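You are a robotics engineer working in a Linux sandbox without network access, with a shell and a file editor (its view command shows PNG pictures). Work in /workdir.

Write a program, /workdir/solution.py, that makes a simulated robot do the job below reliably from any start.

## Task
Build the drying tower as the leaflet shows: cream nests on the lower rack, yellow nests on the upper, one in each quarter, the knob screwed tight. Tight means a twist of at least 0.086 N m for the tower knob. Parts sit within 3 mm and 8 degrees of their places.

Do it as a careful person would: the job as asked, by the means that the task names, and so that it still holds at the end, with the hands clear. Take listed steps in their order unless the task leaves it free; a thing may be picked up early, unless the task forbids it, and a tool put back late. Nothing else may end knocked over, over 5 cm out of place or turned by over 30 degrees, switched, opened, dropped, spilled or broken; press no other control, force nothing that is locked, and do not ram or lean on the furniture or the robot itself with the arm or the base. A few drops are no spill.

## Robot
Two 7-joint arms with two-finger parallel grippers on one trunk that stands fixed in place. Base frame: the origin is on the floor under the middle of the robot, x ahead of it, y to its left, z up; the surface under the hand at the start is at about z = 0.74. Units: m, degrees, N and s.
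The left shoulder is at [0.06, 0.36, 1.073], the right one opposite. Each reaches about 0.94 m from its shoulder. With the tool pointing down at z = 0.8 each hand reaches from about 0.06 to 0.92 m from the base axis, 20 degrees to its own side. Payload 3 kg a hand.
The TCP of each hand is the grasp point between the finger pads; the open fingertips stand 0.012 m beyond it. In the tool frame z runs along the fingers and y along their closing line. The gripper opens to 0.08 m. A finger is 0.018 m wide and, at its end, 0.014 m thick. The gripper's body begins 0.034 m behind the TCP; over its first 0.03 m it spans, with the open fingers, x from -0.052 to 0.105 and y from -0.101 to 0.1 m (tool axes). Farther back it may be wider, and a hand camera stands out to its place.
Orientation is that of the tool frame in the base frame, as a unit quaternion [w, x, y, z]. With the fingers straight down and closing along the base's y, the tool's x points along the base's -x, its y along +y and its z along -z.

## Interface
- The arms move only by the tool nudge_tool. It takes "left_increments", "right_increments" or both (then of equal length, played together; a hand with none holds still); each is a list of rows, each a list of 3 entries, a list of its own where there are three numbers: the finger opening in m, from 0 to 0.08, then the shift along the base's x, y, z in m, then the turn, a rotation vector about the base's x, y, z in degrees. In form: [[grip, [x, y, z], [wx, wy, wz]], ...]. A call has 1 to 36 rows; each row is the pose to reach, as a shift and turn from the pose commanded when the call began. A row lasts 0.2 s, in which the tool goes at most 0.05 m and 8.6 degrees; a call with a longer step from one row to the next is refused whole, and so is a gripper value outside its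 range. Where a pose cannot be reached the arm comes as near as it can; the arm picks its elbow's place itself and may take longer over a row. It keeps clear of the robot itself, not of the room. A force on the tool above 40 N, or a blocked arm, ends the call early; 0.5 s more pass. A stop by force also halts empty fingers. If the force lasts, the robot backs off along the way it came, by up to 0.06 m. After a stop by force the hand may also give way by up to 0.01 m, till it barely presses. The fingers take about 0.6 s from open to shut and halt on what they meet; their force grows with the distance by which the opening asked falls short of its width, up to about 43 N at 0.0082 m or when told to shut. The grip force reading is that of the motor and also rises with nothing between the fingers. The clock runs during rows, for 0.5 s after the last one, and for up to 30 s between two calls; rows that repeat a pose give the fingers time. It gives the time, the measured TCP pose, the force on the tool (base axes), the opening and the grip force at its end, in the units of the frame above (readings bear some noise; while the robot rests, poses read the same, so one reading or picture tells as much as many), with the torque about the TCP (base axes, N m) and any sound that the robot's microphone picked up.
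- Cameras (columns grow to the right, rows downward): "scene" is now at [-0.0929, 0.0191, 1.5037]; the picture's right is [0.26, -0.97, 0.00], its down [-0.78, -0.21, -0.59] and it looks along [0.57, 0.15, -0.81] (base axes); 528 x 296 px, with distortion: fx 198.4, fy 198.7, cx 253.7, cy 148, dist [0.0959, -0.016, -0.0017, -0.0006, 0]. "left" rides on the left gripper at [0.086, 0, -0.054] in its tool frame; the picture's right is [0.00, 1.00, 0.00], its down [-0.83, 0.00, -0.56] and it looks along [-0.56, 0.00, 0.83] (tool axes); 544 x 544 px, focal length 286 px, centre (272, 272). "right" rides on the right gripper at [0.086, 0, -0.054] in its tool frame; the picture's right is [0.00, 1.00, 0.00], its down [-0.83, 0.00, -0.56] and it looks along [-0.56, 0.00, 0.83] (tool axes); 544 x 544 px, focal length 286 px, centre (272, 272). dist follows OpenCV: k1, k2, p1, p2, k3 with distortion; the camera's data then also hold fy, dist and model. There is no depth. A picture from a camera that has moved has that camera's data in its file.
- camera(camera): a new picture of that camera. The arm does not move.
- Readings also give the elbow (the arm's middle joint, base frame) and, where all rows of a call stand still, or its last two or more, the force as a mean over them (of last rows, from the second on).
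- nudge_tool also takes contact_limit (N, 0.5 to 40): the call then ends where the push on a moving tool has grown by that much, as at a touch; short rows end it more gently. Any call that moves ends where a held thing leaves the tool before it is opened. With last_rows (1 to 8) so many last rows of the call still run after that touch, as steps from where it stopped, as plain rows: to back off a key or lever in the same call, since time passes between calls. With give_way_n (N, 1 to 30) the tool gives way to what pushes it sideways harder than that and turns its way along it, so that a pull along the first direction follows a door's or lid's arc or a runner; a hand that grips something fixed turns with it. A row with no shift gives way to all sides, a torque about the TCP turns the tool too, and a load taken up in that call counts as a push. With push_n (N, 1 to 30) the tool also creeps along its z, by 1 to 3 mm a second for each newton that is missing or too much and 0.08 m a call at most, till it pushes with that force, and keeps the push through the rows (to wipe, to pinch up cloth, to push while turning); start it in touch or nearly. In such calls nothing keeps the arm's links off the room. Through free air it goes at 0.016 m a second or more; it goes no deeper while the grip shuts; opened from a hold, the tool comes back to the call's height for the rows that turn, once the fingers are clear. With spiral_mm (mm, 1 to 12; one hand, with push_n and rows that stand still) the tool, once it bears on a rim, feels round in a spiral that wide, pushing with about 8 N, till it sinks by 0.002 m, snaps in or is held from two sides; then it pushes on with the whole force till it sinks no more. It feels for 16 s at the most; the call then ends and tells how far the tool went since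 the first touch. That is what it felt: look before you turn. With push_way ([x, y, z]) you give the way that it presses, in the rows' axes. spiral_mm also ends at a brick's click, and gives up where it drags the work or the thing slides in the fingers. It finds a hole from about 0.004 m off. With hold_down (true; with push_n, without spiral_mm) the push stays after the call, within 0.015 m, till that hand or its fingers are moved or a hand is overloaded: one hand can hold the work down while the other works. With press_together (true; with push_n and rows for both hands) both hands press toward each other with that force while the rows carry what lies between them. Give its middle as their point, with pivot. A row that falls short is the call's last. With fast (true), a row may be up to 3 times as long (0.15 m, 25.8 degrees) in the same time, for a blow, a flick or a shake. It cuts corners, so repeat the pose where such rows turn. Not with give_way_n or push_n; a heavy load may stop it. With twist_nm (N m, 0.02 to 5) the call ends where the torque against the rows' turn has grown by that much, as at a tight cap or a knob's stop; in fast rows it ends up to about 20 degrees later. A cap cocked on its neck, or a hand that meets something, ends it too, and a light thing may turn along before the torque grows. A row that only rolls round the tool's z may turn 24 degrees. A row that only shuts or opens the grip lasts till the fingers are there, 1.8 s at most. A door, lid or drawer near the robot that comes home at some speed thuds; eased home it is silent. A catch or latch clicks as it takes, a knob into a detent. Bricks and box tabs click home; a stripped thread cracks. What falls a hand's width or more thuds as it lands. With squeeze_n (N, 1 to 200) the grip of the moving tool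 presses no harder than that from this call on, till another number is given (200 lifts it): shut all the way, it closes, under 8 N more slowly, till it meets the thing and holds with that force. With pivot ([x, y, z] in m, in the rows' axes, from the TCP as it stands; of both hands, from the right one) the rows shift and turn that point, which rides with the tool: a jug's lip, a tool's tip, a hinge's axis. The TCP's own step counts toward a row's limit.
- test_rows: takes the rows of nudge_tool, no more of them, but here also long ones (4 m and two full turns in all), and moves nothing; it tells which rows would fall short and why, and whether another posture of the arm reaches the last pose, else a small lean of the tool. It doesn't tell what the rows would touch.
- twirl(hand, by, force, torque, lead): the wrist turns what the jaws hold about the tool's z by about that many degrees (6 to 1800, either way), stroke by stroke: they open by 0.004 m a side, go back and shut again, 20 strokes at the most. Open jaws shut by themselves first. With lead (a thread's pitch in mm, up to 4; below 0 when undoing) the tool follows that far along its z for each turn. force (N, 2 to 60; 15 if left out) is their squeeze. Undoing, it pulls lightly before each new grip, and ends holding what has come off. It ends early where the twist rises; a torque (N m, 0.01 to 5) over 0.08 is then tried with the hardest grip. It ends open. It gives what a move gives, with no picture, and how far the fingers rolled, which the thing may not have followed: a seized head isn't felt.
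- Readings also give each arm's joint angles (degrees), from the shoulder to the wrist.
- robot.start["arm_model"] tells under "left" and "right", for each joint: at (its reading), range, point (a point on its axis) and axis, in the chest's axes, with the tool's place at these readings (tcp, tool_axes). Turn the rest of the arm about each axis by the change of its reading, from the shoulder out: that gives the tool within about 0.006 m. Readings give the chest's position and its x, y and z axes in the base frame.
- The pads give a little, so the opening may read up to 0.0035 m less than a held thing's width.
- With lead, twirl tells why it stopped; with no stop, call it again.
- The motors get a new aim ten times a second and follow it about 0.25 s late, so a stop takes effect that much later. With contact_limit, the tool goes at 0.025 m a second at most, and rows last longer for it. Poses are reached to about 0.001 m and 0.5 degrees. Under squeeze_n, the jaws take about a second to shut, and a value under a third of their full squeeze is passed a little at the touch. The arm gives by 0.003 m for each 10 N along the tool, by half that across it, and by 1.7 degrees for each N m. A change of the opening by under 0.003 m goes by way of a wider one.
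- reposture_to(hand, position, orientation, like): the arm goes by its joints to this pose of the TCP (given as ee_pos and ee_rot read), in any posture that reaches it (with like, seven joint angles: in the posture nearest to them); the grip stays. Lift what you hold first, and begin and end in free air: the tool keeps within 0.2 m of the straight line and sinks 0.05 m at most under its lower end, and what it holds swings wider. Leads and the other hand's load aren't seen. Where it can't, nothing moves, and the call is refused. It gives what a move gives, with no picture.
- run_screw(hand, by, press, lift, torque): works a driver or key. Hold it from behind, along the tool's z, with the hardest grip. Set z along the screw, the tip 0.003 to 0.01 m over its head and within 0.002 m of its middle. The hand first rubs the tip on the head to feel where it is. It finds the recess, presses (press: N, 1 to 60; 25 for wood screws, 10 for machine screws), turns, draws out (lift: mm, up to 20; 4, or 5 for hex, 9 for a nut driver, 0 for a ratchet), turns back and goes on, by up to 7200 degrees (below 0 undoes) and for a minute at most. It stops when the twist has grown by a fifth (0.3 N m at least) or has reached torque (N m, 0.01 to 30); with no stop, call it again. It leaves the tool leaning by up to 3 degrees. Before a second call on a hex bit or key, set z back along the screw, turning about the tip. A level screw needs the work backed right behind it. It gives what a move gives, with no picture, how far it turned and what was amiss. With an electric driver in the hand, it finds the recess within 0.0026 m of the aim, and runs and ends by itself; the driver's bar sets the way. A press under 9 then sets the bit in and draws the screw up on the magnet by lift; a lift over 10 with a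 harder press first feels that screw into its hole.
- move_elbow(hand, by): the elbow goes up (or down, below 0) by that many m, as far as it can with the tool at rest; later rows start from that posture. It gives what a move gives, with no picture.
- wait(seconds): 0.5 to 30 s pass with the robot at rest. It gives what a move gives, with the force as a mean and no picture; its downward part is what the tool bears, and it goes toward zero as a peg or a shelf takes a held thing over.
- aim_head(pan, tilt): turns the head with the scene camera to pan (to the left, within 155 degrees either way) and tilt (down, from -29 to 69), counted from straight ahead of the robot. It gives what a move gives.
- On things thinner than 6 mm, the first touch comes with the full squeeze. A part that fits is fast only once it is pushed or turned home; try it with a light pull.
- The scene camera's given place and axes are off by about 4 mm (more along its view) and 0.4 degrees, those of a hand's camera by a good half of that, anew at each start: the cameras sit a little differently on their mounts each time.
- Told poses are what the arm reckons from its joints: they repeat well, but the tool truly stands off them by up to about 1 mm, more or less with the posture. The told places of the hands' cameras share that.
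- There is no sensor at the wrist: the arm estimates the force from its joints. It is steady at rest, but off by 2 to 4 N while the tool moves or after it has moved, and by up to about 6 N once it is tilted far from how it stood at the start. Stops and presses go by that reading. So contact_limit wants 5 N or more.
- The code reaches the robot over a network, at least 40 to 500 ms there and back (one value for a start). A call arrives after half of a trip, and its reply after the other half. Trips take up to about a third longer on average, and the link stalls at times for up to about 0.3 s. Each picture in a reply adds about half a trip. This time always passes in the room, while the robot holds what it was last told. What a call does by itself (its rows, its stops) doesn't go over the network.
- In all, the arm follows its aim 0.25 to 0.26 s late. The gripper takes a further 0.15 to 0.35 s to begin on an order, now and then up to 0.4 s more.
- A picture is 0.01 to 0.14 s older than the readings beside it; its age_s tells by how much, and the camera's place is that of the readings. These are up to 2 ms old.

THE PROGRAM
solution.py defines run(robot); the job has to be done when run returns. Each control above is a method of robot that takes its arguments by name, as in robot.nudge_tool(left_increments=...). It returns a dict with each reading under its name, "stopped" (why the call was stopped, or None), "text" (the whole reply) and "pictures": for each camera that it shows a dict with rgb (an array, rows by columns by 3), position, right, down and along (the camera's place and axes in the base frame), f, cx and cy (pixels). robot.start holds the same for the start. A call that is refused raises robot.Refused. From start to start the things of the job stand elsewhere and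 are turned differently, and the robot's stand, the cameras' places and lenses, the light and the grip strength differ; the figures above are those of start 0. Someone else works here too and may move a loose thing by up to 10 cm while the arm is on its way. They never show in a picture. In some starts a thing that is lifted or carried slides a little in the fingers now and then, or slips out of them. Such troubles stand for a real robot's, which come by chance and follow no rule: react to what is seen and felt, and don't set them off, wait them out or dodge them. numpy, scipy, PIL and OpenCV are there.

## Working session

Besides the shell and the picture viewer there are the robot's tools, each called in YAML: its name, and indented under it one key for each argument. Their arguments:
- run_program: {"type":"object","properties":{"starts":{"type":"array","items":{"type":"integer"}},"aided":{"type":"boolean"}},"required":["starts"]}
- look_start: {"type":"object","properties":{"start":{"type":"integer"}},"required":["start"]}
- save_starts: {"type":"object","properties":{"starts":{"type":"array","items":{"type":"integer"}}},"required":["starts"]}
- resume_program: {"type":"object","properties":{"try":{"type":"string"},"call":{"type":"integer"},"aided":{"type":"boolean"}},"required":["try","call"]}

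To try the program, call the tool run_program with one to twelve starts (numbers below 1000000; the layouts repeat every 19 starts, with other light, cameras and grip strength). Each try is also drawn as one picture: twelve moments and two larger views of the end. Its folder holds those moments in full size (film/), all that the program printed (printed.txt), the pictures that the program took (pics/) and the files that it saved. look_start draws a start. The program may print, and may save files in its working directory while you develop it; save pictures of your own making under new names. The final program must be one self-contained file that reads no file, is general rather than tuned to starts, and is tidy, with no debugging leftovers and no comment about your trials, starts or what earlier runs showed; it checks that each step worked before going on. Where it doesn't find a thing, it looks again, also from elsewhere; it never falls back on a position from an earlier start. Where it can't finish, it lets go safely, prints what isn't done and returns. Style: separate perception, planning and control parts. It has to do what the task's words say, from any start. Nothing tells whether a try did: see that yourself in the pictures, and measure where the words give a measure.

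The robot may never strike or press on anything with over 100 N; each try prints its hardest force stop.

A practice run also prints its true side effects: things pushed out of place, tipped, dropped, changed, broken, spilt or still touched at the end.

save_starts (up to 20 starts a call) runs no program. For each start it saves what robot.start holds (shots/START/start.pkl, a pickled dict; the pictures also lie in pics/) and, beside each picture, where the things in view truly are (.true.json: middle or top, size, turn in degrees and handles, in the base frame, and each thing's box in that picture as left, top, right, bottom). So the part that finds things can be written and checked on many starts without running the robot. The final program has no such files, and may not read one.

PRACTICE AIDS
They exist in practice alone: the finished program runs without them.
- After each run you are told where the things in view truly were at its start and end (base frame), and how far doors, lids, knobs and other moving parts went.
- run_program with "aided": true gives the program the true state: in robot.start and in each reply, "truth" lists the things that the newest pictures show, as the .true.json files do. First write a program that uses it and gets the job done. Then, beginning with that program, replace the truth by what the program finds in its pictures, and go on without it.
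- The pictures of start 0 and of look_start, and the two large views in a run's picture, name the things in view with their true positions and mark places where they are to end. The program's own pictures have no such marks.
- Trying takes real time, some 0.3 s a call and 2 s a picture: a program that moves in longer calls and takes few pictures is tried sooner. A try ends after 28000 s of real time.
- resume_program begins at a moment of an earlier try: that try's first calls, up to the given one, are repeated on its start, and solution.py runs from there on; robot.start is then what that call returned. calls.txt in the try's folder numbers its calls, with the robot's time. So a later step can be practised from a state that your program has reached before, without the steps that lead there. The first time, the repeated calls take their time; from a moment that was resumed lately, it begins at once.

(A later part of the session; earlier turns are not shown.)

run_program:
  starts: [307,308,309,310,311,312,313,314,316,318,320,322]

```text
start 307: the program ran to its end; ended at 754 s after 316 calls; force stops 0; side effects: none; picture: runs/034_start307/film.png
truly, at the start (base frame, m): tower foot middle [0.567, -0.051, 0.796], turned -59.0 degrees; pink mesh rack middle [0.47, 0.324, 0.75], turned -91.0 degrees; cream steamed nest middle [0.494, -0.353, 0.748], turned 138.0 degrees; cream steamed nest middle [0.742, -0.122, 0.748], turned 9.0 degrees; cream steamed nest middle [0.568, -0.243, 0.748], turned 118.0 degrees; cream steamed nest middle [0.79, -0.259, 0.748], turned -17.0 degrees; pink mesh rack middle [0.688, 0.266, 0.75], turned -92.0 degrees; yellow steamed nest middle [0.648, -0.305, 0.748], turned 88.0 degrees; yellow steamed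 nest middle [0.398, -0.277, 0.748], turned -82.0 degrees; yellow steamed nest middle [0.419, -0.141, 0.748], turned 103.0 degrees; yellow steamed nest middle [0.752, 0.121, 0.748], turned -170.0 degrees; bamboo spacer middle [0.408, 0.123, 0.757], turned 31.0 degrees; tower knob middle [0.502, 0.148, 0.757], turned -6.0 degrees; ribbed sleeve middle [0.6, 0.48, 0.759], turned -90.0 degrees; slotted ribbon die middle [0.49, 0.48, 0.747], turned -60.0 degrees; pipe barrel middle [0.67, 0.57, 0.792], turned -90.0 degrees
truly, at the end (base frame, m): tower foot middle [0.566, -0.05, 0.796], turned -60.0 degrees; pink mesh rack middle [0.566, -0.05, 0.828], turned -91.0 degrees; cream steamed nest middle [0.603, -0.087, 0.776], turned 162.0 degrees; cream steamed nest middle [0.53, -0.012, 0.776], turned 152.0 degrees; cream steamed nest middle [0.529, -0.086, 0.776], turned 117.0 degrees; pink mesh rack middle [0.566, -0.05, 0.774], turned -91.0 degrees; yellow steamed nest middle [0.529, -0.012, 0.83], turned 93.0 degrees; yellow steamed nest middle [0.603, -0.087, 0.83], turned -79.0 degrees; yellow steamed nest middle [0.603, -0.013, 0.83], turned 117.0 degrees; yellow steamed nest middle [0.528, -0.087, 0.83], turned 75.0 degrees; tower knob middle [0.566, -0.05, 0.855], turned -22.0 degrees; slotted ribbon die middle [0.49, 0.48, 0.747], turned -60.0 degrees; brass noodle die middle [0.45, 0.56, 0.747], turned -90.0 degrees; ribbed sleeve middle [0.6, 0.48, 0.759], turned -90.0 degrees; lock ring middle [0.45, 0.65, 0.748], turned -90.0 degrees; pipe barrel middle [0.67, 0.57, 0.792], turned -90.0 degrees
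A cream nest lies 0.6 mm from its place.
A cream nest lies 1.2 mm from its place.
A cream nest lies 0.5 mm from its place.
A cream nest lies 0.8 mm from its place.
A yellow nest lies 1.0 mm from its place.
A yellow nest lies 1.0 mm from its place.
A yellow nest lies 0.2 mm from its place.
A yellow nest lies 0.9 mm from its place.
A yellow nest lies 1.0 mm from its place.
A yellow nest lies 1.0 mm from its place.
A yellow nest lies 0.6 mm from its place.
A yellow nest lies 0.8 mm from its place.
The tower is built and its knob is tight.

start 308: the program ran to its end; ended at 958 s after 417 calls; force stops 0; side effects: none; picture: runs/034_start308/film.png
truly, at the start (base frame, m): tower foot middle [0.652, 0.087, 0.796], turned -60.0 degrees; pink mesh rack middle [0.421, 0.39, 0.75], turned -95.0 degrees; cream steamed nest middle [0.393, -0.087, 0.748], turned 61.0 degrees; cream steamed nest middle [0.479, 0.025, 0.748], turned -165.0 degrees; cream steamed nest middle [0.497, 0.101, 0.748], turned 90.0 degrees; cream steamed nest middle [0.566, -0.099, 0.748], turned -80.0 degrees; pink mesh rack middle [0.633, 0.355, 0.75], turned -72.0 degrees; yellow steamed nest middle [0.553, -0.185, 0.748], turned -111.0 degrees; yellow steamed nest middle [0.344, -0.192, 0.748], turned 132.0 degrees; yellow steamed nest middle [0.659, -0.135, 0.748], turned 27.0 degrees; yellow steamed nest middle [0.621, -0.269, 0.748], turned -32.0 degrees; bamboo spacer middle [0.392, 0.08, 0.757], turned 79.0 degrees; tower knob middle [0.334, 0.112, 0.757], turned 107.0 degrees; lid middle [0.858, -0.5, 1.067], turned -80.0 degrees; ribbed sleeve middle [0.55, 0.58, 0.759], turned -90.0 degrees; slotted ribbon die middle [0.44, 0.58, 0.747], turned -60.0 degrees
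truly, at the end (base frame, m): tower foot middle [0.616, 0.096, 0.796], turned -61.0 degrees; pink mesh rack middle [0.616, 0.096, 0.828], turned -91.0 degrees; cream steamed nest middle [0.578, 0.058, 0.776], turned 55.0 degrees; cream steamed nest middle [0.578, 0.134, 0.776], turned -66.0 degrees; pink mesh rack middle [0.616, 0.096, 0.774], turned -90.0 degrees; yellow steamed nest middle [0.579, 0.135, 0.83], turned -106.0 degrees; yellow steamed nest middle [0.578, 0.059, 0.83], turned 136.0 degrees; yellow steamed nest middle [0.653, 0.059, 0.83], turned 12.0 degrees; yellow steamed nest middle [0.654, 0.132, 0.83], turned 92.0 degrees; tower knob middle [0.616, 0.096, 0.855], turned 90.0 degrees; slotted ribbon die middle [0.44, 0.58, 0.747], turned -60.0 degrees; lid middle [0.638, -0.6, 0.888], turned -90.0 degrees; ribbed sleeve middle [0.55, 0.58, 0.759], turned -90.0 degrees; brass noodle die middle [0.4, 0.66, 0.747], turned -90.0 degrees; sample tin middle [0.638, -0.6, 0.84], turned -90.0 degrees; pipe barrel middle [0.62, 0.67, 0.792], turned -90.0 degrees
Moving a cream nest aside.
Moving the foot to where both hands can work on it.
A cream nest lies 0.9 mm from its place.
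A cream nest lies 0.9 mm from its place.
A cream nest lies 1.2 mm from its place.
A cream nest lies 0.7 mm from its place.
A yellow nest lies 2.6 mm from its place.
A yellow nest lies 0.9 mm from its place.
A yellow nest lies 1.0 mm from its place.
A yellow nest lies 0.5 mm from its place.
A yellow nest lies 2.5 mm from its place.
A yellow nest lies 1.3 mm from its place.
A yellow nest lies 0.9 mm from its place.
A yellow nest lies 0.8 mm from its place.
A yellow nest lies 0.8 mm from its place.
A yellow nest lies 1.6 mm from its place.
The tower is built and its knob is tight.

start 309: the program ran to its end; ended at 1469 s after 609 calls; force stops 0; side effects: none; picture: runs/034_start309/film.png
truly, at the start (base frame, m): tower foot middle [0.789, 0.085, 0.796], turned 158.0 degrees; pink mesh rack middle [0.538, 0.293, 0.75], turned 111.0 degrees; cream steamed nest middle [0.516, -0.069, 0.748], turned -159.0 degrees; cream steamed nest middle [0.718, -0.074, 0.748], turned -64.0 degrees; cream steamed nest middle [0.511, -0.288, 0.748], turned -122.0 degrees; cream steamed nest middle [0.772, -0.264, 0.748], turned -19.0 degrees; pink mesh rack middle [0.792, 0.34, 0.75], turned -80.0 degrees; yellow steamed nest middle [0.594, -0.155, 0.748], turned -161.0 degrees; yellow steamed nest middle [0.82, -0.149, 0.748], turned -175.0 degrees; yellow steamed nest middle [0.677, -0.186, 0.748], turned -112.0 degrees; yellow steamed nest middle [0.652, 0.037, 0.748], turned 0.0 degrees; bamboo spacer middle [0.628, 0.1, 0.757], turned 155.0 degrees; tower knob middle [0.545, 0.072, 0.757], turned -90.0 degrees; slotted ribbon die middle [0.59, 0.53, 0.747], turned -60.0 degrees; ribbed sleeve middle [0.7, 0.53, 0.759], turned -90.0 degrees
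truly, at the end (base frame, m): tower foot middle [0.66, 0.041, 0.796], turned 148.0 degrees; pink mesh rack middle [0.66, 0.04, 0.774], turned 79.0 degrees; cream steamed nest middle [0.63, 0.083, 0.776], turned -105.0 degrees; cream steamed nest middle [0.616, 0.011, 0.776], turned 21.0 degrees; cream steamed nest middle [0.688, -0.004, 0.776], turned -4.0 degrees; pink mesh rack middle [0.659, 0.041, 0.828], turned -101.0 degrees; yellow steamed nest middle [0.688, -0.004, 0.83], turned 112.0 degrees; yellow steamed nest middle [0.703, 0.07, 0.83], turned -172.0 degrees; yellow steamed nest middle [0.63, 0.085, 0.83], turned -134.0 degrees; yellow steamed nest middle [0.617, 0.012, 0.83], turned -76.0 degrees; tower knob middle [0.66, 0.041, 0.855], turned -165.0 degrees; slotted ribbon die middle [0.59, 0.53, 0.747], turned -60.0 degrees; brass noodle die middle [0.55, 0.61, 0.747], turned -90.0 degrees; lock ring middle [0.55, 0.7, 0.748], turned -90.0 degrees; ribbed sleeve middle [0.7, 0.53, 0.759], turned -90.0 degrees
Moving a yellow nest aside.
Moving a spacer aside.
Moving the foot to where both hands can work on it.
The foot met something on its way.
Moving the foot to where both hands can work on it.
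A cream nest lies 1.7 mm from its place.
A cream nest lies 1.2 mm from its place.
A cream nest lies 1.1 mm from its place.
A cream nest lies 1.9 mm from its place.
A cream nest lies 0.7 mm from its place.
A cream nest lies 0.3 mm from its place.
Trouble: the spacer slipped out of the fingers.
A cream nest lies 0.3 mm from its place.
A cream nest lies 0.7 mm from its place.
A cream nest lies 1.0 mm from its place.
A cream nest lies 0.7 mm from its place.
Moving a spacer aside.
A cream nest lies 0.4 mm from its place.
A cream nest lies 0.6 mm from its place.
A cream nest lies 1.0 mm from its place.
A cream nest lies 1.0 mm from its place.
Moving a knob aside.
A yellow nest lies 1.1 mm from its place.
A yellow nest lies 1.4 mm from its place.
A yellow nest lies 1.8 mm from its place.
A yellow nest lies 1.1 mm from its place.
Bringing a yellow nest nearer.
A yellow nest lies 0.2 mm from its place.
A yellow nest lies 1.4 mm from its place.
A yellow nest lies 1.5 mm from its place.
A yellow nest lies 0.7 mm from its place.
A yellow nest lies 0.3 mm from its place.
The tower is built and its knob is tight.

start 310: the program ran to its end; ended at 961 s after 408 calls; force stops 0; side effects: none; picture: runs/034_start310/film.png
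truly, at the start (base frame, m): tower foot middle [0.679, -0.023, 0.796], turned 88.0 degrees; pink mesh rack middle [0.525, 0.304, 0.75], turned -84.0 degrees; cream steamed nest middle [0.455, -0.1, 0.748], turned 88.0 degrees; cream steamed nest middle [0.611, -0.299, 0.748], turned -102.0 degrees; cream steamed nest middle [0.519, -0.231, 0.748], turned -106.0 degrees; cream steamed nest middle [0.532, 0.103, 0.748], turned -4.0 degrees; pink mesh rack middle [0.738, 0.271, 0.75], turned -73.0 degrees; yellow steamed nest middle [0.781, -0.22, 0.748], turned -22.0 degrees; yellow steamed nest middle [0.436, -0.244, 0.748], turned -40.0 degrees; yellow steamed nest middle [0.802, -0.001, 0.748], turned -124.0 degrees; yellow steamed nest middle [0.814, -0.11, 0.748], turned -105.0 degrees; bamboo spacer middle [0.615, -0.147, 0.757], turned -177.0 degrees; tower knob middle [0.43, 0.025, 0.757], turned -27.0 degrees; ribbed sleeve middle [0.65, 0.53, 0.759], turned -90.0 degrees; slotted ribbon die middle [0.54, 0.53, 0.747], turned -60.0 degrees; leaflet middle [0.969, 0.05, 0.873], turned -90.0 degrees
truly, at the end (base frame, m): tower foot middle [0.678, -0.024, 0.796], turned 79.0 degrees; pink mesh rack middle [0.678, -0.024, 0.828], turned -100.0 degrees; cream steamed nest middle [0.634, -0.055, 0.776], turned 64.0 degrees; cream steamed nest middle [0.71, -0.068, 0.776], turned -56.0 degrees; cream steamed nest middle [0.648, 0.019, 0.776], turned 31.0 degrees; pink mesh rack middle [0.678, -0.024, 0.774], turned -99.0 degrees; yellow steamed nest middle [0.649, 0.02, 0.83], turned -67.0 degrees; yellow steamed nest middle [0.71, -0.066, 0.83], turned -44.0 degrees; yellow steamed nest middle [0.636, -0.054, 0.83], turned -21.0 degrees; yellow steamed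 nest middle [0.721, 0.007, 0.83], turned -150.0 degrees; tower knob middle [0.678, -0.024, 0.855], turned -51.0 degrees; slotted ribbon die middle [0.54, 0.53, 0.747], turned -60.0 degrees; brass noodle die middle [0.5, 0.61, 0.747], turned -90.0 degrees; ribbed sleeve middle [0.65, 0.53, 0.759], turned -90.0 degrees; lock ring middle [0.5, 0.7, 0.748], turned -90.0 degrees
Moving a yellow nest aside.
Moving a yellow nest aside.
A cream nest lies 1.2 mm from its place.
A cream nest lies 1.2 mm from its place.
A cream nest lies 1.8 mm from its place.
A cream nest lies 0.5 mm from its place.
A cream nest lies 1.7 mm from its place.
A yellow nest lies 1.3 mm from its place.
A yellow nest lies 2.5 mm from its place.
A yellow nest lies 1.4 mm from its place.
A yellow nest lies 0.4 mm from its place.
A yellow nest lies 1.6 mm from its place.
A yellow nest lies 1.6 mm from its place.
A yellow nest lies 1.3 mm from its place.
A yellow nest lies 0.6 mm from its place.
A yellow nest lies 1.8 mm from its place.
The tower is built and its knob is tight.

start 311: the program ran to its end; ended at 937 s after 372 calls; force stops 0; side effects: none; picture: runs/034_start311/film.png
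truly, at the start (base frame, m): tower foot middle [0.642, -0.087, 0.796], turned 98.0 degrees; pink mesh rack middle [0.416, 0.223, 0.75], turned -93.0 degrees; cream steamed nest middle [0.505, 0.031, 0.748], turned 106.0 degrees; cream steamed nest middle [0.46, -0.053, 0.748], turned -34.0 degrees; cream steamed nest middle [0.527, -0.341, 0.748], turned -123.0 degrees; cream steamed nest middle [0.69, -0.28, 0.748], turned -153.0 degrees; pink mesh rack middle [0.653, 0.142, 0.75], turned -90.0 degrees; yellow steamed nest middle [0.362, -0.039, 0.748], turned 133.0 degrees; yellow steamed nest middle [0.438, -0.384, 0.748], turned 166.0 degrees; yellow steamed nest middle [0.609, -0.356, 0.748], turned 179.0 degrees; yellow steamed nest middle [0.501, -0.227, 0.748], turned 149.0 degrees; bamboo spacer middle [0.376, 0.036, 0.757], turned -107.0 degrees; tower knob middle [0.421, -0.234, 0.757], turned -95.0 degrees
truly, at the end (base frame, m): tower foot middle [0.642, -0.087, 0.796], turned 99.0 degrees; pink mesh rack middle [0.642, -0.087, 0.828], turned -89.0 degrees; cream steamed nest middle [0.605, -0.125, 0.776], turned 32.0 degrees; cream steamed nest middle [0.604, -0.05, 0.776], turned -148.0 degrees; cream steamed nest middle [0.68, -0.123, 0.776], turned -168.0 degrees; pink mesh rack middle [0.642, -0.087, 0.774], turned -89.0 degrees; yellow steamed nest middle [0.677, -0.049, 0.83], turned 139.0 degrees; yellow steamed nest middle [0.68, -0.123, 0.83], turned -177.0 degrees; yellow steamed nest middle [0.604, -0.05, 0.83], turned -175.0 degrees; yellow steamed nest middle [0.605, -0.125, 0.83], turned -2.0 degrees; tower knob middle [0.642, -0.087, 0.855], turned 81.0 degrees; slotted ribbon die middle [0.44, 0.43, 0.747], turned -60.0 degrees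; brass noodle die middle [0.4, 0.51, 0.747], turned -90.0 degrees; ribbed sleeve middle [0.55, 0.43, 0.759], turned -90.0 degrees; lock ring middle [0.4, 0.6, 0.748], turned -90.0 degrees; pipe barrel middle [0.62, 0.52, 0.792], turned -90.0 degrees
A cream nest lies 1.5 mm from its place.
A cream nest lies 0.5 mm from its place.
A cream nest lies 0.9 mm from its place.
A cream nest lies 0.4 mm from its place.
A yellow nest lies 1.1 mm from its place.
A yellow nest lies 1.4 mm from its place.
A yellow nest lies 0.9 mm from its place.
Bringing a yellow nest nearer.
Trouble: the yellow nest is not where it was.
A yellow nest lies 1.5 mm from its place.
A yellow nest lies 1.3 mm from its place.
A yellow nest lies 1.5 mm from its place.
A yellow nest lies 0.5 mm from its place.
A yellow nest lies 1.6 mm from its place.
A yellow nest lies 1.1 mm from its place.
A yellow nest lies 1.4 mm from its place.
A yellow nest lies 0.6 mm from its place.
The tower is built and its knob is tight.

start 312: the program ran to its end; ended at 1116 s after 474 calls; force stops 0; side effects: none; picture: runs/034_start312/film.png
truly, at the start (base frame, m): tower foot middle [0.63, 0.0, 0.796], turned -112.0 degrees; pink mesh rack middle [0.58, 0.251, 0.75], turned -86.0 degrees; cream steamed nest middle [0.485, -0.141, 0.748], turned -21.0 degrees; cream steamed nest middle [0.631, -0.361, 0.748], turned -119.0 degrees; cream steamed nest middle [0.712, -0.258, 0.748], turned -91.0 degrees; cream steamed nest middle [0.774, -0.028, 0.748], turned 15.0 degrees; pink mesh rack middle [0.793, 0.205, 0.75], turned 5.0 degrees; yellow steamed nest middle [0.647, -0.161, 0.748], turned 168.0 degrees; yellow steamed nest middle [0.529, -0.242, 0.748], turned 177.0 degrees;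 yellow steamed nest middle [0.783, -0.196, 0.748], turned 84.0 degrees; yellow steamed nest middle [0.905, -0.299, 0.748], turned 74.0 degrees; bamboo spacer middle [0.488, -0.057, 0.757], turned 37.0 degrees; tower knob middle [0.636, -0.276, 0.757], turned -138.0 degrees; slotted ribbon die middle [0.59, 0.48, 0.747], turned -60.0 degrees
truly, at the end (base frame, m): tower foot middle [0.63, -0.001, 0.796], turned -118.0 degrees; pink mesh rack middle [0.63, -0.002, 0.774], turned -96.0 degrees; cream steamed nest middle [0.663, -0.042, 0.776], turned -104.0 degrees; cream steamed nest middle [0.597, 0.039, 0.776], turned -131.0 degrees; cream steamed nest middle [0.589, -0.035, 0.776], turned 20.0 degrees; pink mesh rack middle [0.631, -0.001, 0.828], turned -6.0 degrees; yellow steamed nest middle [0.664, -0.041, 0.83], turned 48.0 degrees; yellow steamed nest middle [0.597, 0.038, 0.83], turned -173.0 degrees; yellow steamed nest middle [0.67, 0.032, 0.83], turned 95.0 degrees; yellow steamed nest middle [0.589, -0.034, 0.83], turned 64.0 degrees; tower knob middle [0.63, -0.001, 0.855], turned -158.0 degrees; brass noodle die middle [0.55, 0.56, 0.747], turned -90.0 degrees; slotted ribbon die middle [0.59, 0.48, 0.747], turned -60.0 degrees; lock ring middle [0.55, 0.65, 0.748], turned -90.0 degrees; ribbed sleeve middle [0.7, 0.48, 0.759], turned -90.0 degrees
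Moving a cream nest aside.
Trouble: the cream nest is not where it was.
A cream nest lies 0.8 mm from its place.
A cream nest lies 0.5 mm from its place.
A cream nest lies 1.2 mm from its place.
Trouble: the cream nest slipped out of the fingers.
A cream nest lies 0.9 mm from its place.
A cream nest lies 0.5 mm from its place.
A cream nest lies 0.8 mm from its place.
Bringing a cream nest nearer.
A cream nest lies 0.5 mm from its place.
A yellow nest lies 1.9 mm from its place.
A yellow nest lies 0.8 mm from its place.
A yellow nest lies 0.1 mm from its place.
A yellow nest lies 0.9 mm from its place.
Bringing a yellow nest nearer.
Trouble: the yellow nest slipped out of the fingers.
A yellow nest lies 0.7 mm from its place.
A yellow nest lies 1.2 mm from its place.
A yellow nest lies 0.3 mm from its place.
A yellow nest lies 1.1 mm from its place.
A yellow nest lies 0.7 mm from its place.
A yellow nest lies 2.0 mm from its place.
A yellow nest lies 0.3 mm from its place.
A yellow nest lies 1.6 mm from its place.
The tower is built and its knob is tight.

start 313: the program ran to its end; ended at 829 s after 351 calls; force stops 0; side effects: none; picture: runs/034_start313/film.png
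truly, at the start (base frame, m): tower foot middle [0.548, 0.047, 0.796], turned -95.0 degrees; pink mesh rack middle [0.414, 0.372, 0.75], turned -12.0 degrees; cream steamed nest middle [0.41, 0.019, 0.748], turned 159.0 degrees; cream steamed nest middle [0.684, -0.118, 0.748], turned 107.0 degrees; cream steamed nest middle [0.45, -0.241, 0.748], turned 160.0 degrees; cream steamed nest middle [0.73, -0.233, 0.748], turned 68.0 degrees; pink mesh rack middle [0.652, 0.284, 0.75], turned -91.0 degrees; yellow steamed nest middle [0.632, -0.211, 0.748], turned 3.0 degrees; yellow steamed nest middle [0.451, -0.089, 0.748], turned 15.0 degrees; yellow steamed nest middle [0.365, -0.238, 0.748], turned -97.0 degrees; yellow steamed nest middle [0.583, -0.083, 0.748], turned -168.0 degrees; bamboo spacer middle [0.518, 0.194, 0.757], turned 167.0 degrees; tower knob middle [0.391, 0.133, 0.757], turned 37.0 degrees; lid middle [0.638, -0.65, 0.888], turned -90.0 degrees; sunflower oil bottle middle [0.858, -0.55, 0.936], turned -80.0 degrees; sample tin middle [0.638, -0.65, 0.84], turned -90.0 degrees
truly, at the end (base frame, m): tower foot middle [0.545, 0.048, 0.796], turned -107.0 degrees; pink mesh rack middle [0.545, 0.048, 0.828], turned -12.0 degrees; cream steamed nest middle [0.499, 0.018, 0.776], turned 22.0 degrees; cream steamed nest middle [0.515, 0.092, 0.776], turned 143.0 degrees; cream steamed nest middle [0.573, 0.003, 0.776], turned -8.0 degrees; pink mesh rack middle [0.545, 0.048, 0.774], turned -102.0 degrees; yellow steamed nest middle [0.515, 0.092, 0.83], turned -13.0 degrees; yellow steamed nest middle [0.5, 0.019, 0.83], turned 148.0 degrees; yellow steamed nest middle [0.574, 0.004, 0.83], turned -113.0 degrees; yellow steamed nest middle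 [0.589, 0.076, 0.83], turned 125.0 degrees; tower knob middle [0.545, 0.048, 0.855], turned 10.0 degrees; slotted ribbon die middle [0.44, 0.53, 0.747], turned -60.0 degrees; brass noodle die middle [0.4, 0.61, 0.747], turned -90.0 degrees; ribbed sleeve middle [0.55, 0.53, 0.759], turned -90.0 degrees; lid middle [0.638, -0.65, 0.888], turned -90.0 degrees; sample tin middle [0.638, -0.65, 0.84], turned -90.0 degrees
A cream nest lies 0.9 mm from its place.
A cream nest lies 1.0 mm from its place.
A cream nest lies 0.4 mm from its place.
A cream nest lies 1.2 mm from its place.
Moving a yellow nest aside.
A yellow nest lies 0.6 mm from its place.
A yellow nest lies 0.6 mm from its place.
A yellow nest lies 0.8 mm from its place.
A yellow nest lies 0.9 mm from its place.
A yellow nest lies 0.3 mm from its place.
A yellow nest lies 1.1 mm from its place.
A yellow nest lies 0.6 mm from its place.
A yellow nest lies 1.4 mm from its place.
The tower is built and its knob is tight.

start 314: the program ran to its end; ended at 1191 s after 539 calls; force stops 0; side effects: none; picture: runs/034_start314/film.png
truly, at the start (base frame, m): tower foot middle [0.628, 0.185, 0.796], turned -12.0 degrees; pink mesh rack middle [0.518, 0.468, 0.75], turned -94.0 degrees; cream steamed nest middle [0.488, -0.002, 0.748], turned -26.0 degrees; cream steamed nest middle [0.764, 0.02, 0.748], turned 64.0 degrees; cream steamed nest middle [0.687, -0.078, 0.748], turned -68.0 degrees; cream steamed nest middle [0.768, 0.163, 0.748], turned -135.0 degrees; pink mesh rack middle [0.772, 0.464, 0.75], turned -81.0 degrees; yellow steamed nest middle [0.576, 0.023, 0.748], turned 158.0 degrees; yellow steamed nest middle [0.524, -0.12, 0.748], turned -53.0 degrees; yellow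 steamed nest middle [0.673, 0.016, 0.748], turned -102.0 degrees; yellow steamed nest middle [0.751, -0.155, 0.748], turned 176.0 degrees; bamboo spacer middle [0.457, 0.263, 0.757], turned -104.0 degrees; tower knob middle [0.475, 0.15, 0.757], turned 3.0 degrees; slotted ribbon die middle [0.54, 0.63, 0.747], turned -60.0 degrees; ribbed sleeve middle [0.65, 0.63, 0.759], turned -90.0 degrees; brass noodle die middle [0.5, 0.71, 0.747], turned -90.0 degrees
truly, at the end (base frame, m): pink mesh rack middle [0.589, 0.131, 0.774], turned -98.0 degrees; cream steamed nest middle [0.547, 0.099, 0.776], turned -138.0 degrees; pink mesh rack middle [0.589, 0.131, 0.828], turned -98.0 degrees; yellow steamed nest middle [0.62, 0.089, 0.83], turned 122.0 degrees; yellow steamed nest middle [0.547, 0.099, 0.83], turned -65.0 degrees; yellow steamed nest middle [0.556, 0.173, 0.83], turned -144.0 degrees; yellow steamed nest middle [0.631, 0.163, 0.83], turned 162.0 degrees; tower knob middle [0.588, 0.131, 0.855], turned -48.0 degrees; slotted ribbon die middle [0.54, 0.63, 0.747], turned -60.0 degrees; lid middle [0.738, -0.55, 0.888], turned -90.0 degrees; brass noodle die middle [0.5, 0.71, 0.747], turned -90.0 degrees; sample tin middle [0.738, -0.55, 0.84], turned -90.0 degrees; ribbed sleeve middle [0.65, 0.63, 0.759], turned -90.0 degrees
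Moving a yellow nest aside.
Moving the foot to where both hands can work on it.
The foot met something on its way.
Moving the foot to where both hands can work on it.
A cream nest lies 0.8 mm from its place.
A cream nest lies 1.5 mm from its place.
A cream nest lies 0.7 mm from its place.
Trouble: the cream nest slipped out of the fingers.
A cream nest lies 0.9 mm from its place.
A cream nest lies 1.8 mm from its place.
A cream nest lies 0.8 mm from its place.
A cream nest lies 0.5 mm from its place.
A cream nest lies 0.2 mm from its place.
Moving a yellow nest aside.
Moving a knob aside.
A yellow nest lies 1.4 mm from its place.
Trouble: the yellow nest slipped out of the fingers.
A yellow nest lies 1.5 mm from its place.
A yellow nest lies 0.2 mm from its place.
A yellow nest lies 1.8 mm from its place.
A yellow nest lies 0.9 mm from its place.
A yellow nest lies 0.0 mm from its place.
A yellow nest lies 1.9 mm from its place.
A yellow nest lies 0.5 mm from its place.
A yellow nest lies 1.0 mm from its place.
A yellow nest lies 1.2 mm from its place.
The tower is built and its knob is tight.

start 316: the program ran to its end; ended at 1078 s after 419 calls; force stops 0; side effects: none; picture: runs/034_start316/film.png
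truly, at the start (base frame, m): tower foot middle [0.569, 0.068, 0.796], turned 92.0 degrees; pink mesh rack middle [0.519, 0.291, 0.75], turned 39.0 degrees; cream steamed nest middle [0.45, -0.166, 0.748], turned 17.0 degrees; cream steamed nest middle [0.743, -0.208, 0.748], turned 6.0 degrees; cream steamed nest middle [0.591, -0.233, 0.748], turned 3.0 degrees; cream steamed nest middle [0.682, -0.289, 0.748], turned -77.0 degrees; pink mesh rack middle [0.771, 0.327, 0.75], turned 87.0 degrees; yellow steamed nest middle [0.789, 0.008, 0.748], turned 162.0 degrees; yellow steamed nest middle [0.513, -0.278, 0.748], turned -110.0 degrees; yellow steamed nest middle [0.666, -0.19, 0.748], turned -101.0 degrees; yellow steamed nest middle [0.844, -0.265, 0.748], turned -41.0 degrees; bamboo spacer middle [0.548, -0.091, 0.757], turned 51.0 degrees; tower knob middle [0.698, -0.117, 0.757], turned 150.0 degrees; slotted ribbon die middle [0.54, 0.53, 0.747], turned -60.0 degrees; ribbed sleeve middle [0.65, 0.53, 0.759], turned -90.0 degrees; lid middle [0.738, -0.65, 0.888], turned -90.0 degrees
truly, at the end (base frame, m): pink mesh rack middle [0.569, 0.067, 0.774], turned -1.0 degrees; cream steamed nest middle [0.532, 0.031, 0.776], turned 71.0 degrees; cream steamed nest middle [0.532, 0.106, 0.776], turned -42.0 degrees; pink mesh rack middle [0.569, 0.067, 0.828], turned -1.0 degrees; yellow steamed nest middle [0.531, 0.03, 0.83], turned 126.0 degrees; yellow steamed nest middle [0.531, 0.105, 0.83], turned -106.0 degrees; yellow steamed nest middle [0.606, 0.104, 0.83], turned -101.0 degrees; yellow steamed nest middle [0.606, 0.029, 0.83], turned -17.0 degrees; tower knob middle [0.569, 0.068, 0.855], turned 132.0 degrees; slotted ribbon die middle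 [0.54, 0.53, 0.747], turned -60.0 degrees; brass noodle die middle [0.5, 0.61, 0.747], turned -90.0 degrees; ribbed sleeve middle [0.65, 0.53, 0.759], turned -90.0 degrees; lock ring middle [0.5, 0.7, 0.748], turned -90.0 degrees
A cream nest lies 1.8 mm from its place.
A cream nest lies 1.2 mm from its place.
A cream nest lies 0.7 mm from its place.
A cream nest lies 0.7 mm from its place.
A cream nest lies 0.8 mm from its place.
Trouble: the rack slipped out of the fingers.
A cream nest lies 1.0 mm from its place.
A cream nest lies 1.2 mm from its place.
A cream nest lies 0.6 mm from its place.
A cream nest lies 0.5 mm from its place.
A yellow nest lies 0.3 mm from its place.
A yellow nest lies 1.5 mm from its place.
Bringing a yellow nest nearer.
A yellow nest lies 0.2 mm from its place.
Bringing a yellow nest nearer.
A yellow nest lies 1.2 mm from its place.
A yellow nest lies 0.5 mm from its place.
A yellow nest lies 1.6 mm from its place.
A yellow nest lies 0.6 mm from its place.
A yellow nest lies 1.1 mm from its place.
The tower is built and its knob is tight.

start 318: the program ran to its end; ended at 883 s after 371 calls; force stops 0; side effects: none; picture: runs/034_start318/film.png
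truly, at the start (base frame, m): tower foot middle [0.592, 0.154, 0.796], turned -85.0 degrees; pink mesh rack middle [0.477, 0.462, 0.75], turned -85.0 degrees; cream steamed nest middle [0.438, -0.099, 0.748], turned -74.0 degrees; cream steamed nest middle [0.577, -0.102, 0.748], turned -154.0 degrees; cream steamed nest middle [0.646, -0.2, 0.748], turned 3.0 degrees; cream steamed nest middle [0.751, -0.019, 0.748], turned -87.0 degrees; pink mesh rack middle [0.692, 0.405, 0.75], turned -86.0 degrees; yellow steamed nest middle [0.471, -0.009, 0.748], turned 107.0 degrees; yellow steamed nest middle [0.462, 0.128, 0.748], turned 81.0 degrees; yellow steamed nest middle [0.742, 0.087, 0.748], turned -173.0 degrees; yellow steamed nest middle [0.779, -0.168, 0.748], turned -93.0 degrees; bamboo spacer middle [0.726, 0.246, 0.757], turned 152.0 degrees; tower knob middle [0.454, 0.227, 0.757], turned 23.0 degrees; ribbed sleeve middle [0.6, 0.63, 0.759], turned -90.0 degrees; slotted ribbon die middle [0.49, 0.63, 0.747], turned -60.0 degrees; pipe barrel middle [0.67, 0.72, 0.792], turned -90.0 degrees
truly, at the end (base frame, m): pink mesh rack middle [0.582, 0.128, 0.828], turned -108.0 degrees; cream steamed nest middle [0.535, 0.103, 0.776], turned -96.0 degrees; pink mesh rack middle [0.582, 0.128, 0.774], turned -107.0 degrees; yellow steamed nest middle [0.628, 0.152, 0.83], turned 114.0 degrees; yellow steamed nest middle [0.606, 0.082, 0.83], turned 27.0 degrees; yellow steamed nest middle [0.559, 0.176, 0.83], turned 84.0 degrees; yellow steamed nest middle [0.535, 0.104, 0.83], turned -76.0 degrees; tower knob middle [0.581, 0.129, 0.855], turned -7.0 degrees; lid middle [0.688, -0.55, 0.888], turned -90.0 degrees; slotted ribbon die middle [0.49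, 0.63, 0.747], turned -60.0 degrees; sample tin middle [0.688, -0.55, 0.84], turned -90.0 degrees; ribbed sleeve middle [0.6, 0.63, 0.759], turned -90.0 degrees; brass noodle die middle [0.45, 0.71, 0.747], turned -90.0 degrees
Moving a yellow nest aside.
Moving the foot to where both hands can work on it.
A cream nest lies 0.4 mm from its place.
A cream nest lies 0.4 mm from its place.
A cream nest lies 1.6 mm from its place.
A cream nest lies 0.5 mm from its place.
Moving a yellow nest aside.
A yellow nest lies 1.6 mm from its place.
A yellow nest lies 0.4 mm from its place.
A yellow nest lies 0.8 mm from its place.
A yellow nest lies 1.3 mm from its place.
A yellow nest lies 1.7 mm from its place.
A yellow nest lies 0.5 mm from its place.
A yellow nest lies 1.2 mm from its place.
A yellow nest lies 1.0 mm from its place.
The tower is built and its knob is tight.

start 320: the program ran to its end; ended at 954 s after 422 calls; force stops 0; side effects: none; picture: runs/034_start320/film.png
truly, at the start (base frame, m): tower foot middle [0.618, -0.036, 0.796], turned -97.0 degrees; pink mesh rack middle [0.523, 0.24, 0.75], turned 96.0 degrees; cream steamed nest middle [0.57, -0.317, 0.748], turned 180.0 degrees; cream steamed nest middle [0.728, -0.204, 0.748], turned -25.0 degrees; cream steamed nest middle [0.841, -0.284, 0.748], turned -116.0 degrees; cream steamed nest middle [0.475, -0.17, 0.748], turned -30.0 degrees; pink mesh rack middle [0.742, 0.277, 0.75], turned -1.0 degrees; yellow steamed nest middle [0.739, -0.309, 0.748], turned -142.0 degrees; yellow steamed nest middle [0.586, -0.222, 0.748], turned -73.0 degrees; yellow steamed nest middle [0.661, -0.354, 0.748], turned 1.0 degrees; yellow steamed nest middle [0.745, -0.037, 0.748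], turned 74.0 degrees; bamboo spacer middle [0.469, 0.01, 0.757], turned 126.0 degrees; tower knob middle [0.462, -0.058, 0.757], turned 162.0 degrees; slotted ribbon die middle [0.54, 0.48, 0.747], turned -60.0 degrees; ribbed sleeve middle [0.65, 0.48, 0.759], turned -90.0 degrees
truly, at the end (base frame, m): tower foot middle [0.567, -0.081, 0.796], turned -102.0 degrees; pink mesh rack middle [0.567, -0.08, 0.774], turned 83.0 degrees; cream steamed nest middle [0.534, -0.039, 0.776], turned -37.0 degrees; cream steamed nest middle [0.525, -0.112, 0.776], turned 32.0 degrees; cream steamed nest middle [0.598, -0.122, 0.776], turned -107.0 degrees; pink mesh rack middle [0.567, -0.081, 0.828], turned -7.0 degrees; yellow steamed nest middle [0.525, -0.113, 0.83], turned -104.0 degrees; yellow steamed nest middle [0.609, -0.05, 0.83], turned -115.0 degrees; yellow steamed nest middle [0.599, -0.123, 0.83], turned 19.0 degrees; yellow steamed nest middle [0.534, -0.041, 0.83], turned -18.0 degrees; tower knob middle [0.567, -0.081, 0.855], turned 89.0 degrees; slotted ribbon die middle [0.54, 0.48, 0.747], turned -60.0 degrees; brass noodle die middle [0.5, 0.56, 0.747], turned -90.0 degrees; lock ring middle [0.5, 0.65, 0.748], turned -90.0 degrees; ribbed sleeve middle [0.65, 0.48, 0.759], turned -90.0 degrees
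Trouble: the tower is not where it was.
Moving a knob aside.
A cream nest lies 0.8 mm from its place.
A cream nest lies 1.1 mm from its place.
A cream nest lies 3.2 mm from its place.
A cream nest lies 0.5 mm from its place.
A cream nest lies 2.4 mm from its place.
A cream nest lies 0.7 mm from its place.
Moving a yellow nest aside.
A yellow nest lies 0.9 mm from its place.
A yellow nest lies 1.0 mm from its place.
A yellow nest lies 1.3 mm from its place.
A yellow nest lies 0.8 mm from its place.
A yellow nest lies 0.9 mm from its place.
A yellow nest lies 1.2 mm from its place.
A yellow nest lies 1.7 mm from its place.
A yellow nest lies 0.9 mm from its place.
The tower is built and its knob is tight.

start 322: the program ran to its end; ended at 1455 s after 546 calls; force stops 0; side effects: none; picture: runs/034_start322/film.png
truly, at the start (base frame, m): tower foot middle [0.544, 0.091, 0.796], turned -64.0 degrees; pink mesh rack middle [0.415, 0.404, 0.75], turned -89.0 degrees; cream steamed nest middle [0.369, 0.073, 0.748], turned 104.0 degrees; cream steamed nest middle [0.356, -0.194, 0.748], turned -144.0 degrees; cream steamed nest middle [0.389, -0.108, 0.748], turned 32.0 degrees; cream steamed nest middle [0.642, -0.096, 0.748], turned -107.0 degrees; pink mesh rack middle [0.653, 0.312, 0.75], turned 85.0 degrees; yellow steamed nest middle [0.695, 0.011, 0.748], turned -166.0 degrees; yellow steamed nest middle [0.489, -0.158, 0.748], turned 132.0 degrees; yellow steamed nest middle [0.524, -0.253, 0.748], turned -46.0 degrees; yellow steamed nest middle [0.661, -0.207, 0.748], turned 49.0 degrees; bamboo spacer middle [0.375, -0.024, 0.757], turned -114.0 degrees; tower knob middle [0.487, 0.276, 0.757], turned -97.0 degrees; slotted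 ribbon die middle [0.44, 0.58, 0.747], turned -60.0 degrees; ribbed sleeve middle [0.55, 0.58, 0.759], turned -90.0 degrees; leaflet middle [0.869, 0.091, 0.873], turned -90.0 degrees
truly, at the end (base frame, m): pink mesh rack middle [0.54, 0.092, 0.828], turned -100.0 degrees; cream steamed nest middle [0.496, 0.061, 0.776], turned 108.0 degrees; pink mesh rack middle [0.539, 0.092, 0.774], turned 80.0 degrees; yellow steamed nest middle [0.497, 0.062, 0.83], turned 45.0 degrees; yellow steamed nest middle [0.57, 0.049, 0.83], turned 127.0 degrees; yellow steamed nest middle [0.583, 0.121, 0.83], turned 57.0 degrees; yellow steamed nest middle [0.51, 0.136, 0.83], turned 44.0 degrees; tower knob middle [0.54, 0.092, 0.855], turned -116.0 degrees; slotted ribbon die middle [0.44, 0.58, 0.747], turned -60.0 degrees; lid middle [0.638, -0.6, 0.888], turned -90.0 degrees; ribbed sleeve middle [0.55, 0.58, 0.759], turned -90.0 degrees; sample tin middle [0.638, -0.6, 0.84], turned -90.0 degrees; brass noodle die middle [0.4, 0.66, 0.747], turned -90.0 degrees; pipe barrel middle [0.62, 0.67, 0.792], turned -90.0 degrees; lock ring middle [0.4, 0.75, 0.748], turned -90.0 degrees
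Moving a yellow nest aside.
A cream nest lies 1.2 mm from its place.
A cream nest lies 0.6 mm from its place.
A cream nest lies 1.2 mm from its place.
A cream nest lies 1.1 mm from its place.
A yellow nest lies 1.8 mm from its place.
A yellow nest lies 0.1 mm from its place.
A yellow nest lies 0.4 mm from its place.
A yellow nest lies 2.0 mm from its place.
A yellow nest lies 1.8 mm from its place.
A yellow nest lies 1.7 mm from its place.
A yellow nest lies 2.0 mm from its place.
A yellow nest lies 2.2 mm from its place.
A yellow nest lies 1.1 mm from its place.
A yellow nest lies 1.6 mm from its place.
Trouble: the knob is not where it was.
A yellow nest lies 1.8 mm from its place.
A yellow nest lies 0.2 mm from its place.
A yellow nest lies 1.1 mm from its place.
A yellow nest lies 0.2 mm from its place.
A yellow nest lies 1.3 mm from its place.
A yellow nest lies 0.4 mm from its place.
A yellow nest lies 0.6 mm from its place.
A yellow nest lies 0.1 mm from its place.
A yellow nest lies 1.4 mm from its place.
The tower is built and its knob is tight.
```

```bash
cd /workdir; md5sum solution.py /tmp/solution_034.py; python -m py_compile solution.py && echo ok; cat /tmp/chk2.py; ls; ls tries 2>/dev/null | tail -20
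```

```text
5da1d87bc000af96c49d409697afcfd6  solution.py
5da1d87bc000af96c49d409697afcfd6  /tmp/solution_034.py
ok
import numpy as np
# start: tower xy, (lower rack yaw, upper rack yaw), cream in view, yellow
D={200:((.587,.1297),(-96,-96),[(.553,.171),(.546,.096)],[(.546,.096),(.628,.163),(.621,.088),(.553,.169)]),
201:((.553,.0598),(-4,85),[(.513,.024),(.518,.1)],[(.594,.094),(.588,.02),(.519,.101),(.513,.026)]),
202:((.5675,.064),(-10,80),[(.539,.108),(.524,.034)],[(.525,.034),(.539,.107),(.611,.094),(.598,.022)]),
203:((.506,.041),(-97,-94),[(.464,.009)],[(.471,.081),(.545,.076),(.54,.002),(.467,.006)]),
204:((.6138,.048),(-106,-106),[(.64,.002),(.568,.023)],[(.567,.023),(.639,.001),(.659,.073),(.588,.094)]),
205:((.631,.0788),(-88,-88),[(.592,.115),(.594,.041),(.67,.043)],[(.668,.117),(.595,.04),(.593,.115),(.67,.042)]),
206:((.6202,-.0358),(85,-5),[(.655,-.076),(.588,.005),(.58,-.069)],[(.58,-.068),(.66,-.002),(.587,.006),(.655,-.077)]),
207:((.677,.0002),(-128,-127),[(.626,-.007),(.684,-.052)],[(.685,-.052),(.671,.052),(.729,.008),(.625,-.006)]),
208:((.5387,.09),(77,-103),[(.495,.062)],[(.584,.118),(.567,.045),(.494,.062),(.51,.135)]),
209:((.5713,.091),(-97,-8),[(.529,.059)],[(.613,.123),(.54,.131),(.604,.048),(.529,.06)]),
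210:((.4708,.122),(-92,87),[(.431,.087)],[(.434,.161),(.431,.086),(.505,.083),(.508,.158)]),
214:((.6572,.043),(79,-101),[(.63,.087),(.614,.013),(.687,0)],[(.614,.013),(.703,.071),(.63,.086),(.688,-.002)])}
for s,(c,ys,*Ns) in D.items():
    out=[]
    for y,N in zip(ys,Ns):
        a=np.radians(y+45+90*np.arange(4)); P=np.array(c)+.0525*np.c_[np.cos(a),np.sin(a)]
        out.append([round(1000*float(np.linalg.norm(P-n,axis=1).min()),1) for n in N])
    print(s,out,'rack offset',(ys[0]-ys[1]+45)%90-45)
__pycache__
dev
pics
runs
shots
solution.py
src
start0
```

```bash
cd /workdir; ls runs | tail -5; d=runs/$(ls runs | tail -1); find $d -maxdepth 2 | head -50
```

```text
034_start314
034_start316
034_start318
034_start320
034_start322
runs/034_start322
runs/034_start322/film
runs/034_start322/film/04_218s.png
runs/034_start322/film/06_484s.png
runs/034_start322/film/02_107s.png
runs/034_start322/film/01_41s.png
runs/034_start322/film/09_1014s.png
runs/034_start322/film/11_1455s.png
runs/034_start322/film/07_739s.png
runs/034_start322/film/00_0s.png
runs/034_start322/film/08_865s.png
runs/034_start322/film/05_348s.png
runs/034_start322/film/10_1257s.png
runs/034_start322/film/03_155s.png
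runs/034_start322/calls.txt
runs/034_start322/solution.py
runs/034_start322/printed.txt
runs/034_start322/pics
runs/034_start322/pics/213_right.png
runs/034_start322/pics/147_right.json
runs/034_start322/pics/222_right.json
runs/034_start322/pics/136_right.png
runs/034_start322/pics/088_left.png
runs/034_start322/pics/021_right.json
runs/034_start322/pics/438_right.json
runs/034_start322/pics/462_right.json
runs/034_start322/pics/162_left.png
runs/034_start322/pics/065_left.png
runs/034_start322/pics/345_right.png
runs/034_start322/pics/460_right.json
runs/034_start322/pics/188_left.png
runs/034_start322/pics/016_right.json
runs/034_start322/pics/172_left.json
runs/034_start322/pics/510_right.png
runs/034_start322/pics/576_left.png
runs/034_start322/pics/100_left.png
runs/034_start322/pics/526_right.png
runs/034_start322/pics/446_right.png
runs/034_start322/pics/482_right.json
runs/034_start322/pics/334_right.png
runs/034_start322/pics/526_right.json
runs/034_start322/pics/320_left.png
runs/034_start322/pics/505_left.json
runs/034_start322/pics/226_left.json
runs/034_start322/pics/519_left.json
runs/034_start322/pics/521_left.png
runs/034_start322/pics/603_right.png
runs/034_start322/pics/156_left.json
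runs/034_start322/pics/402_right.png
runs/034_start322/pics/232_left.json
```

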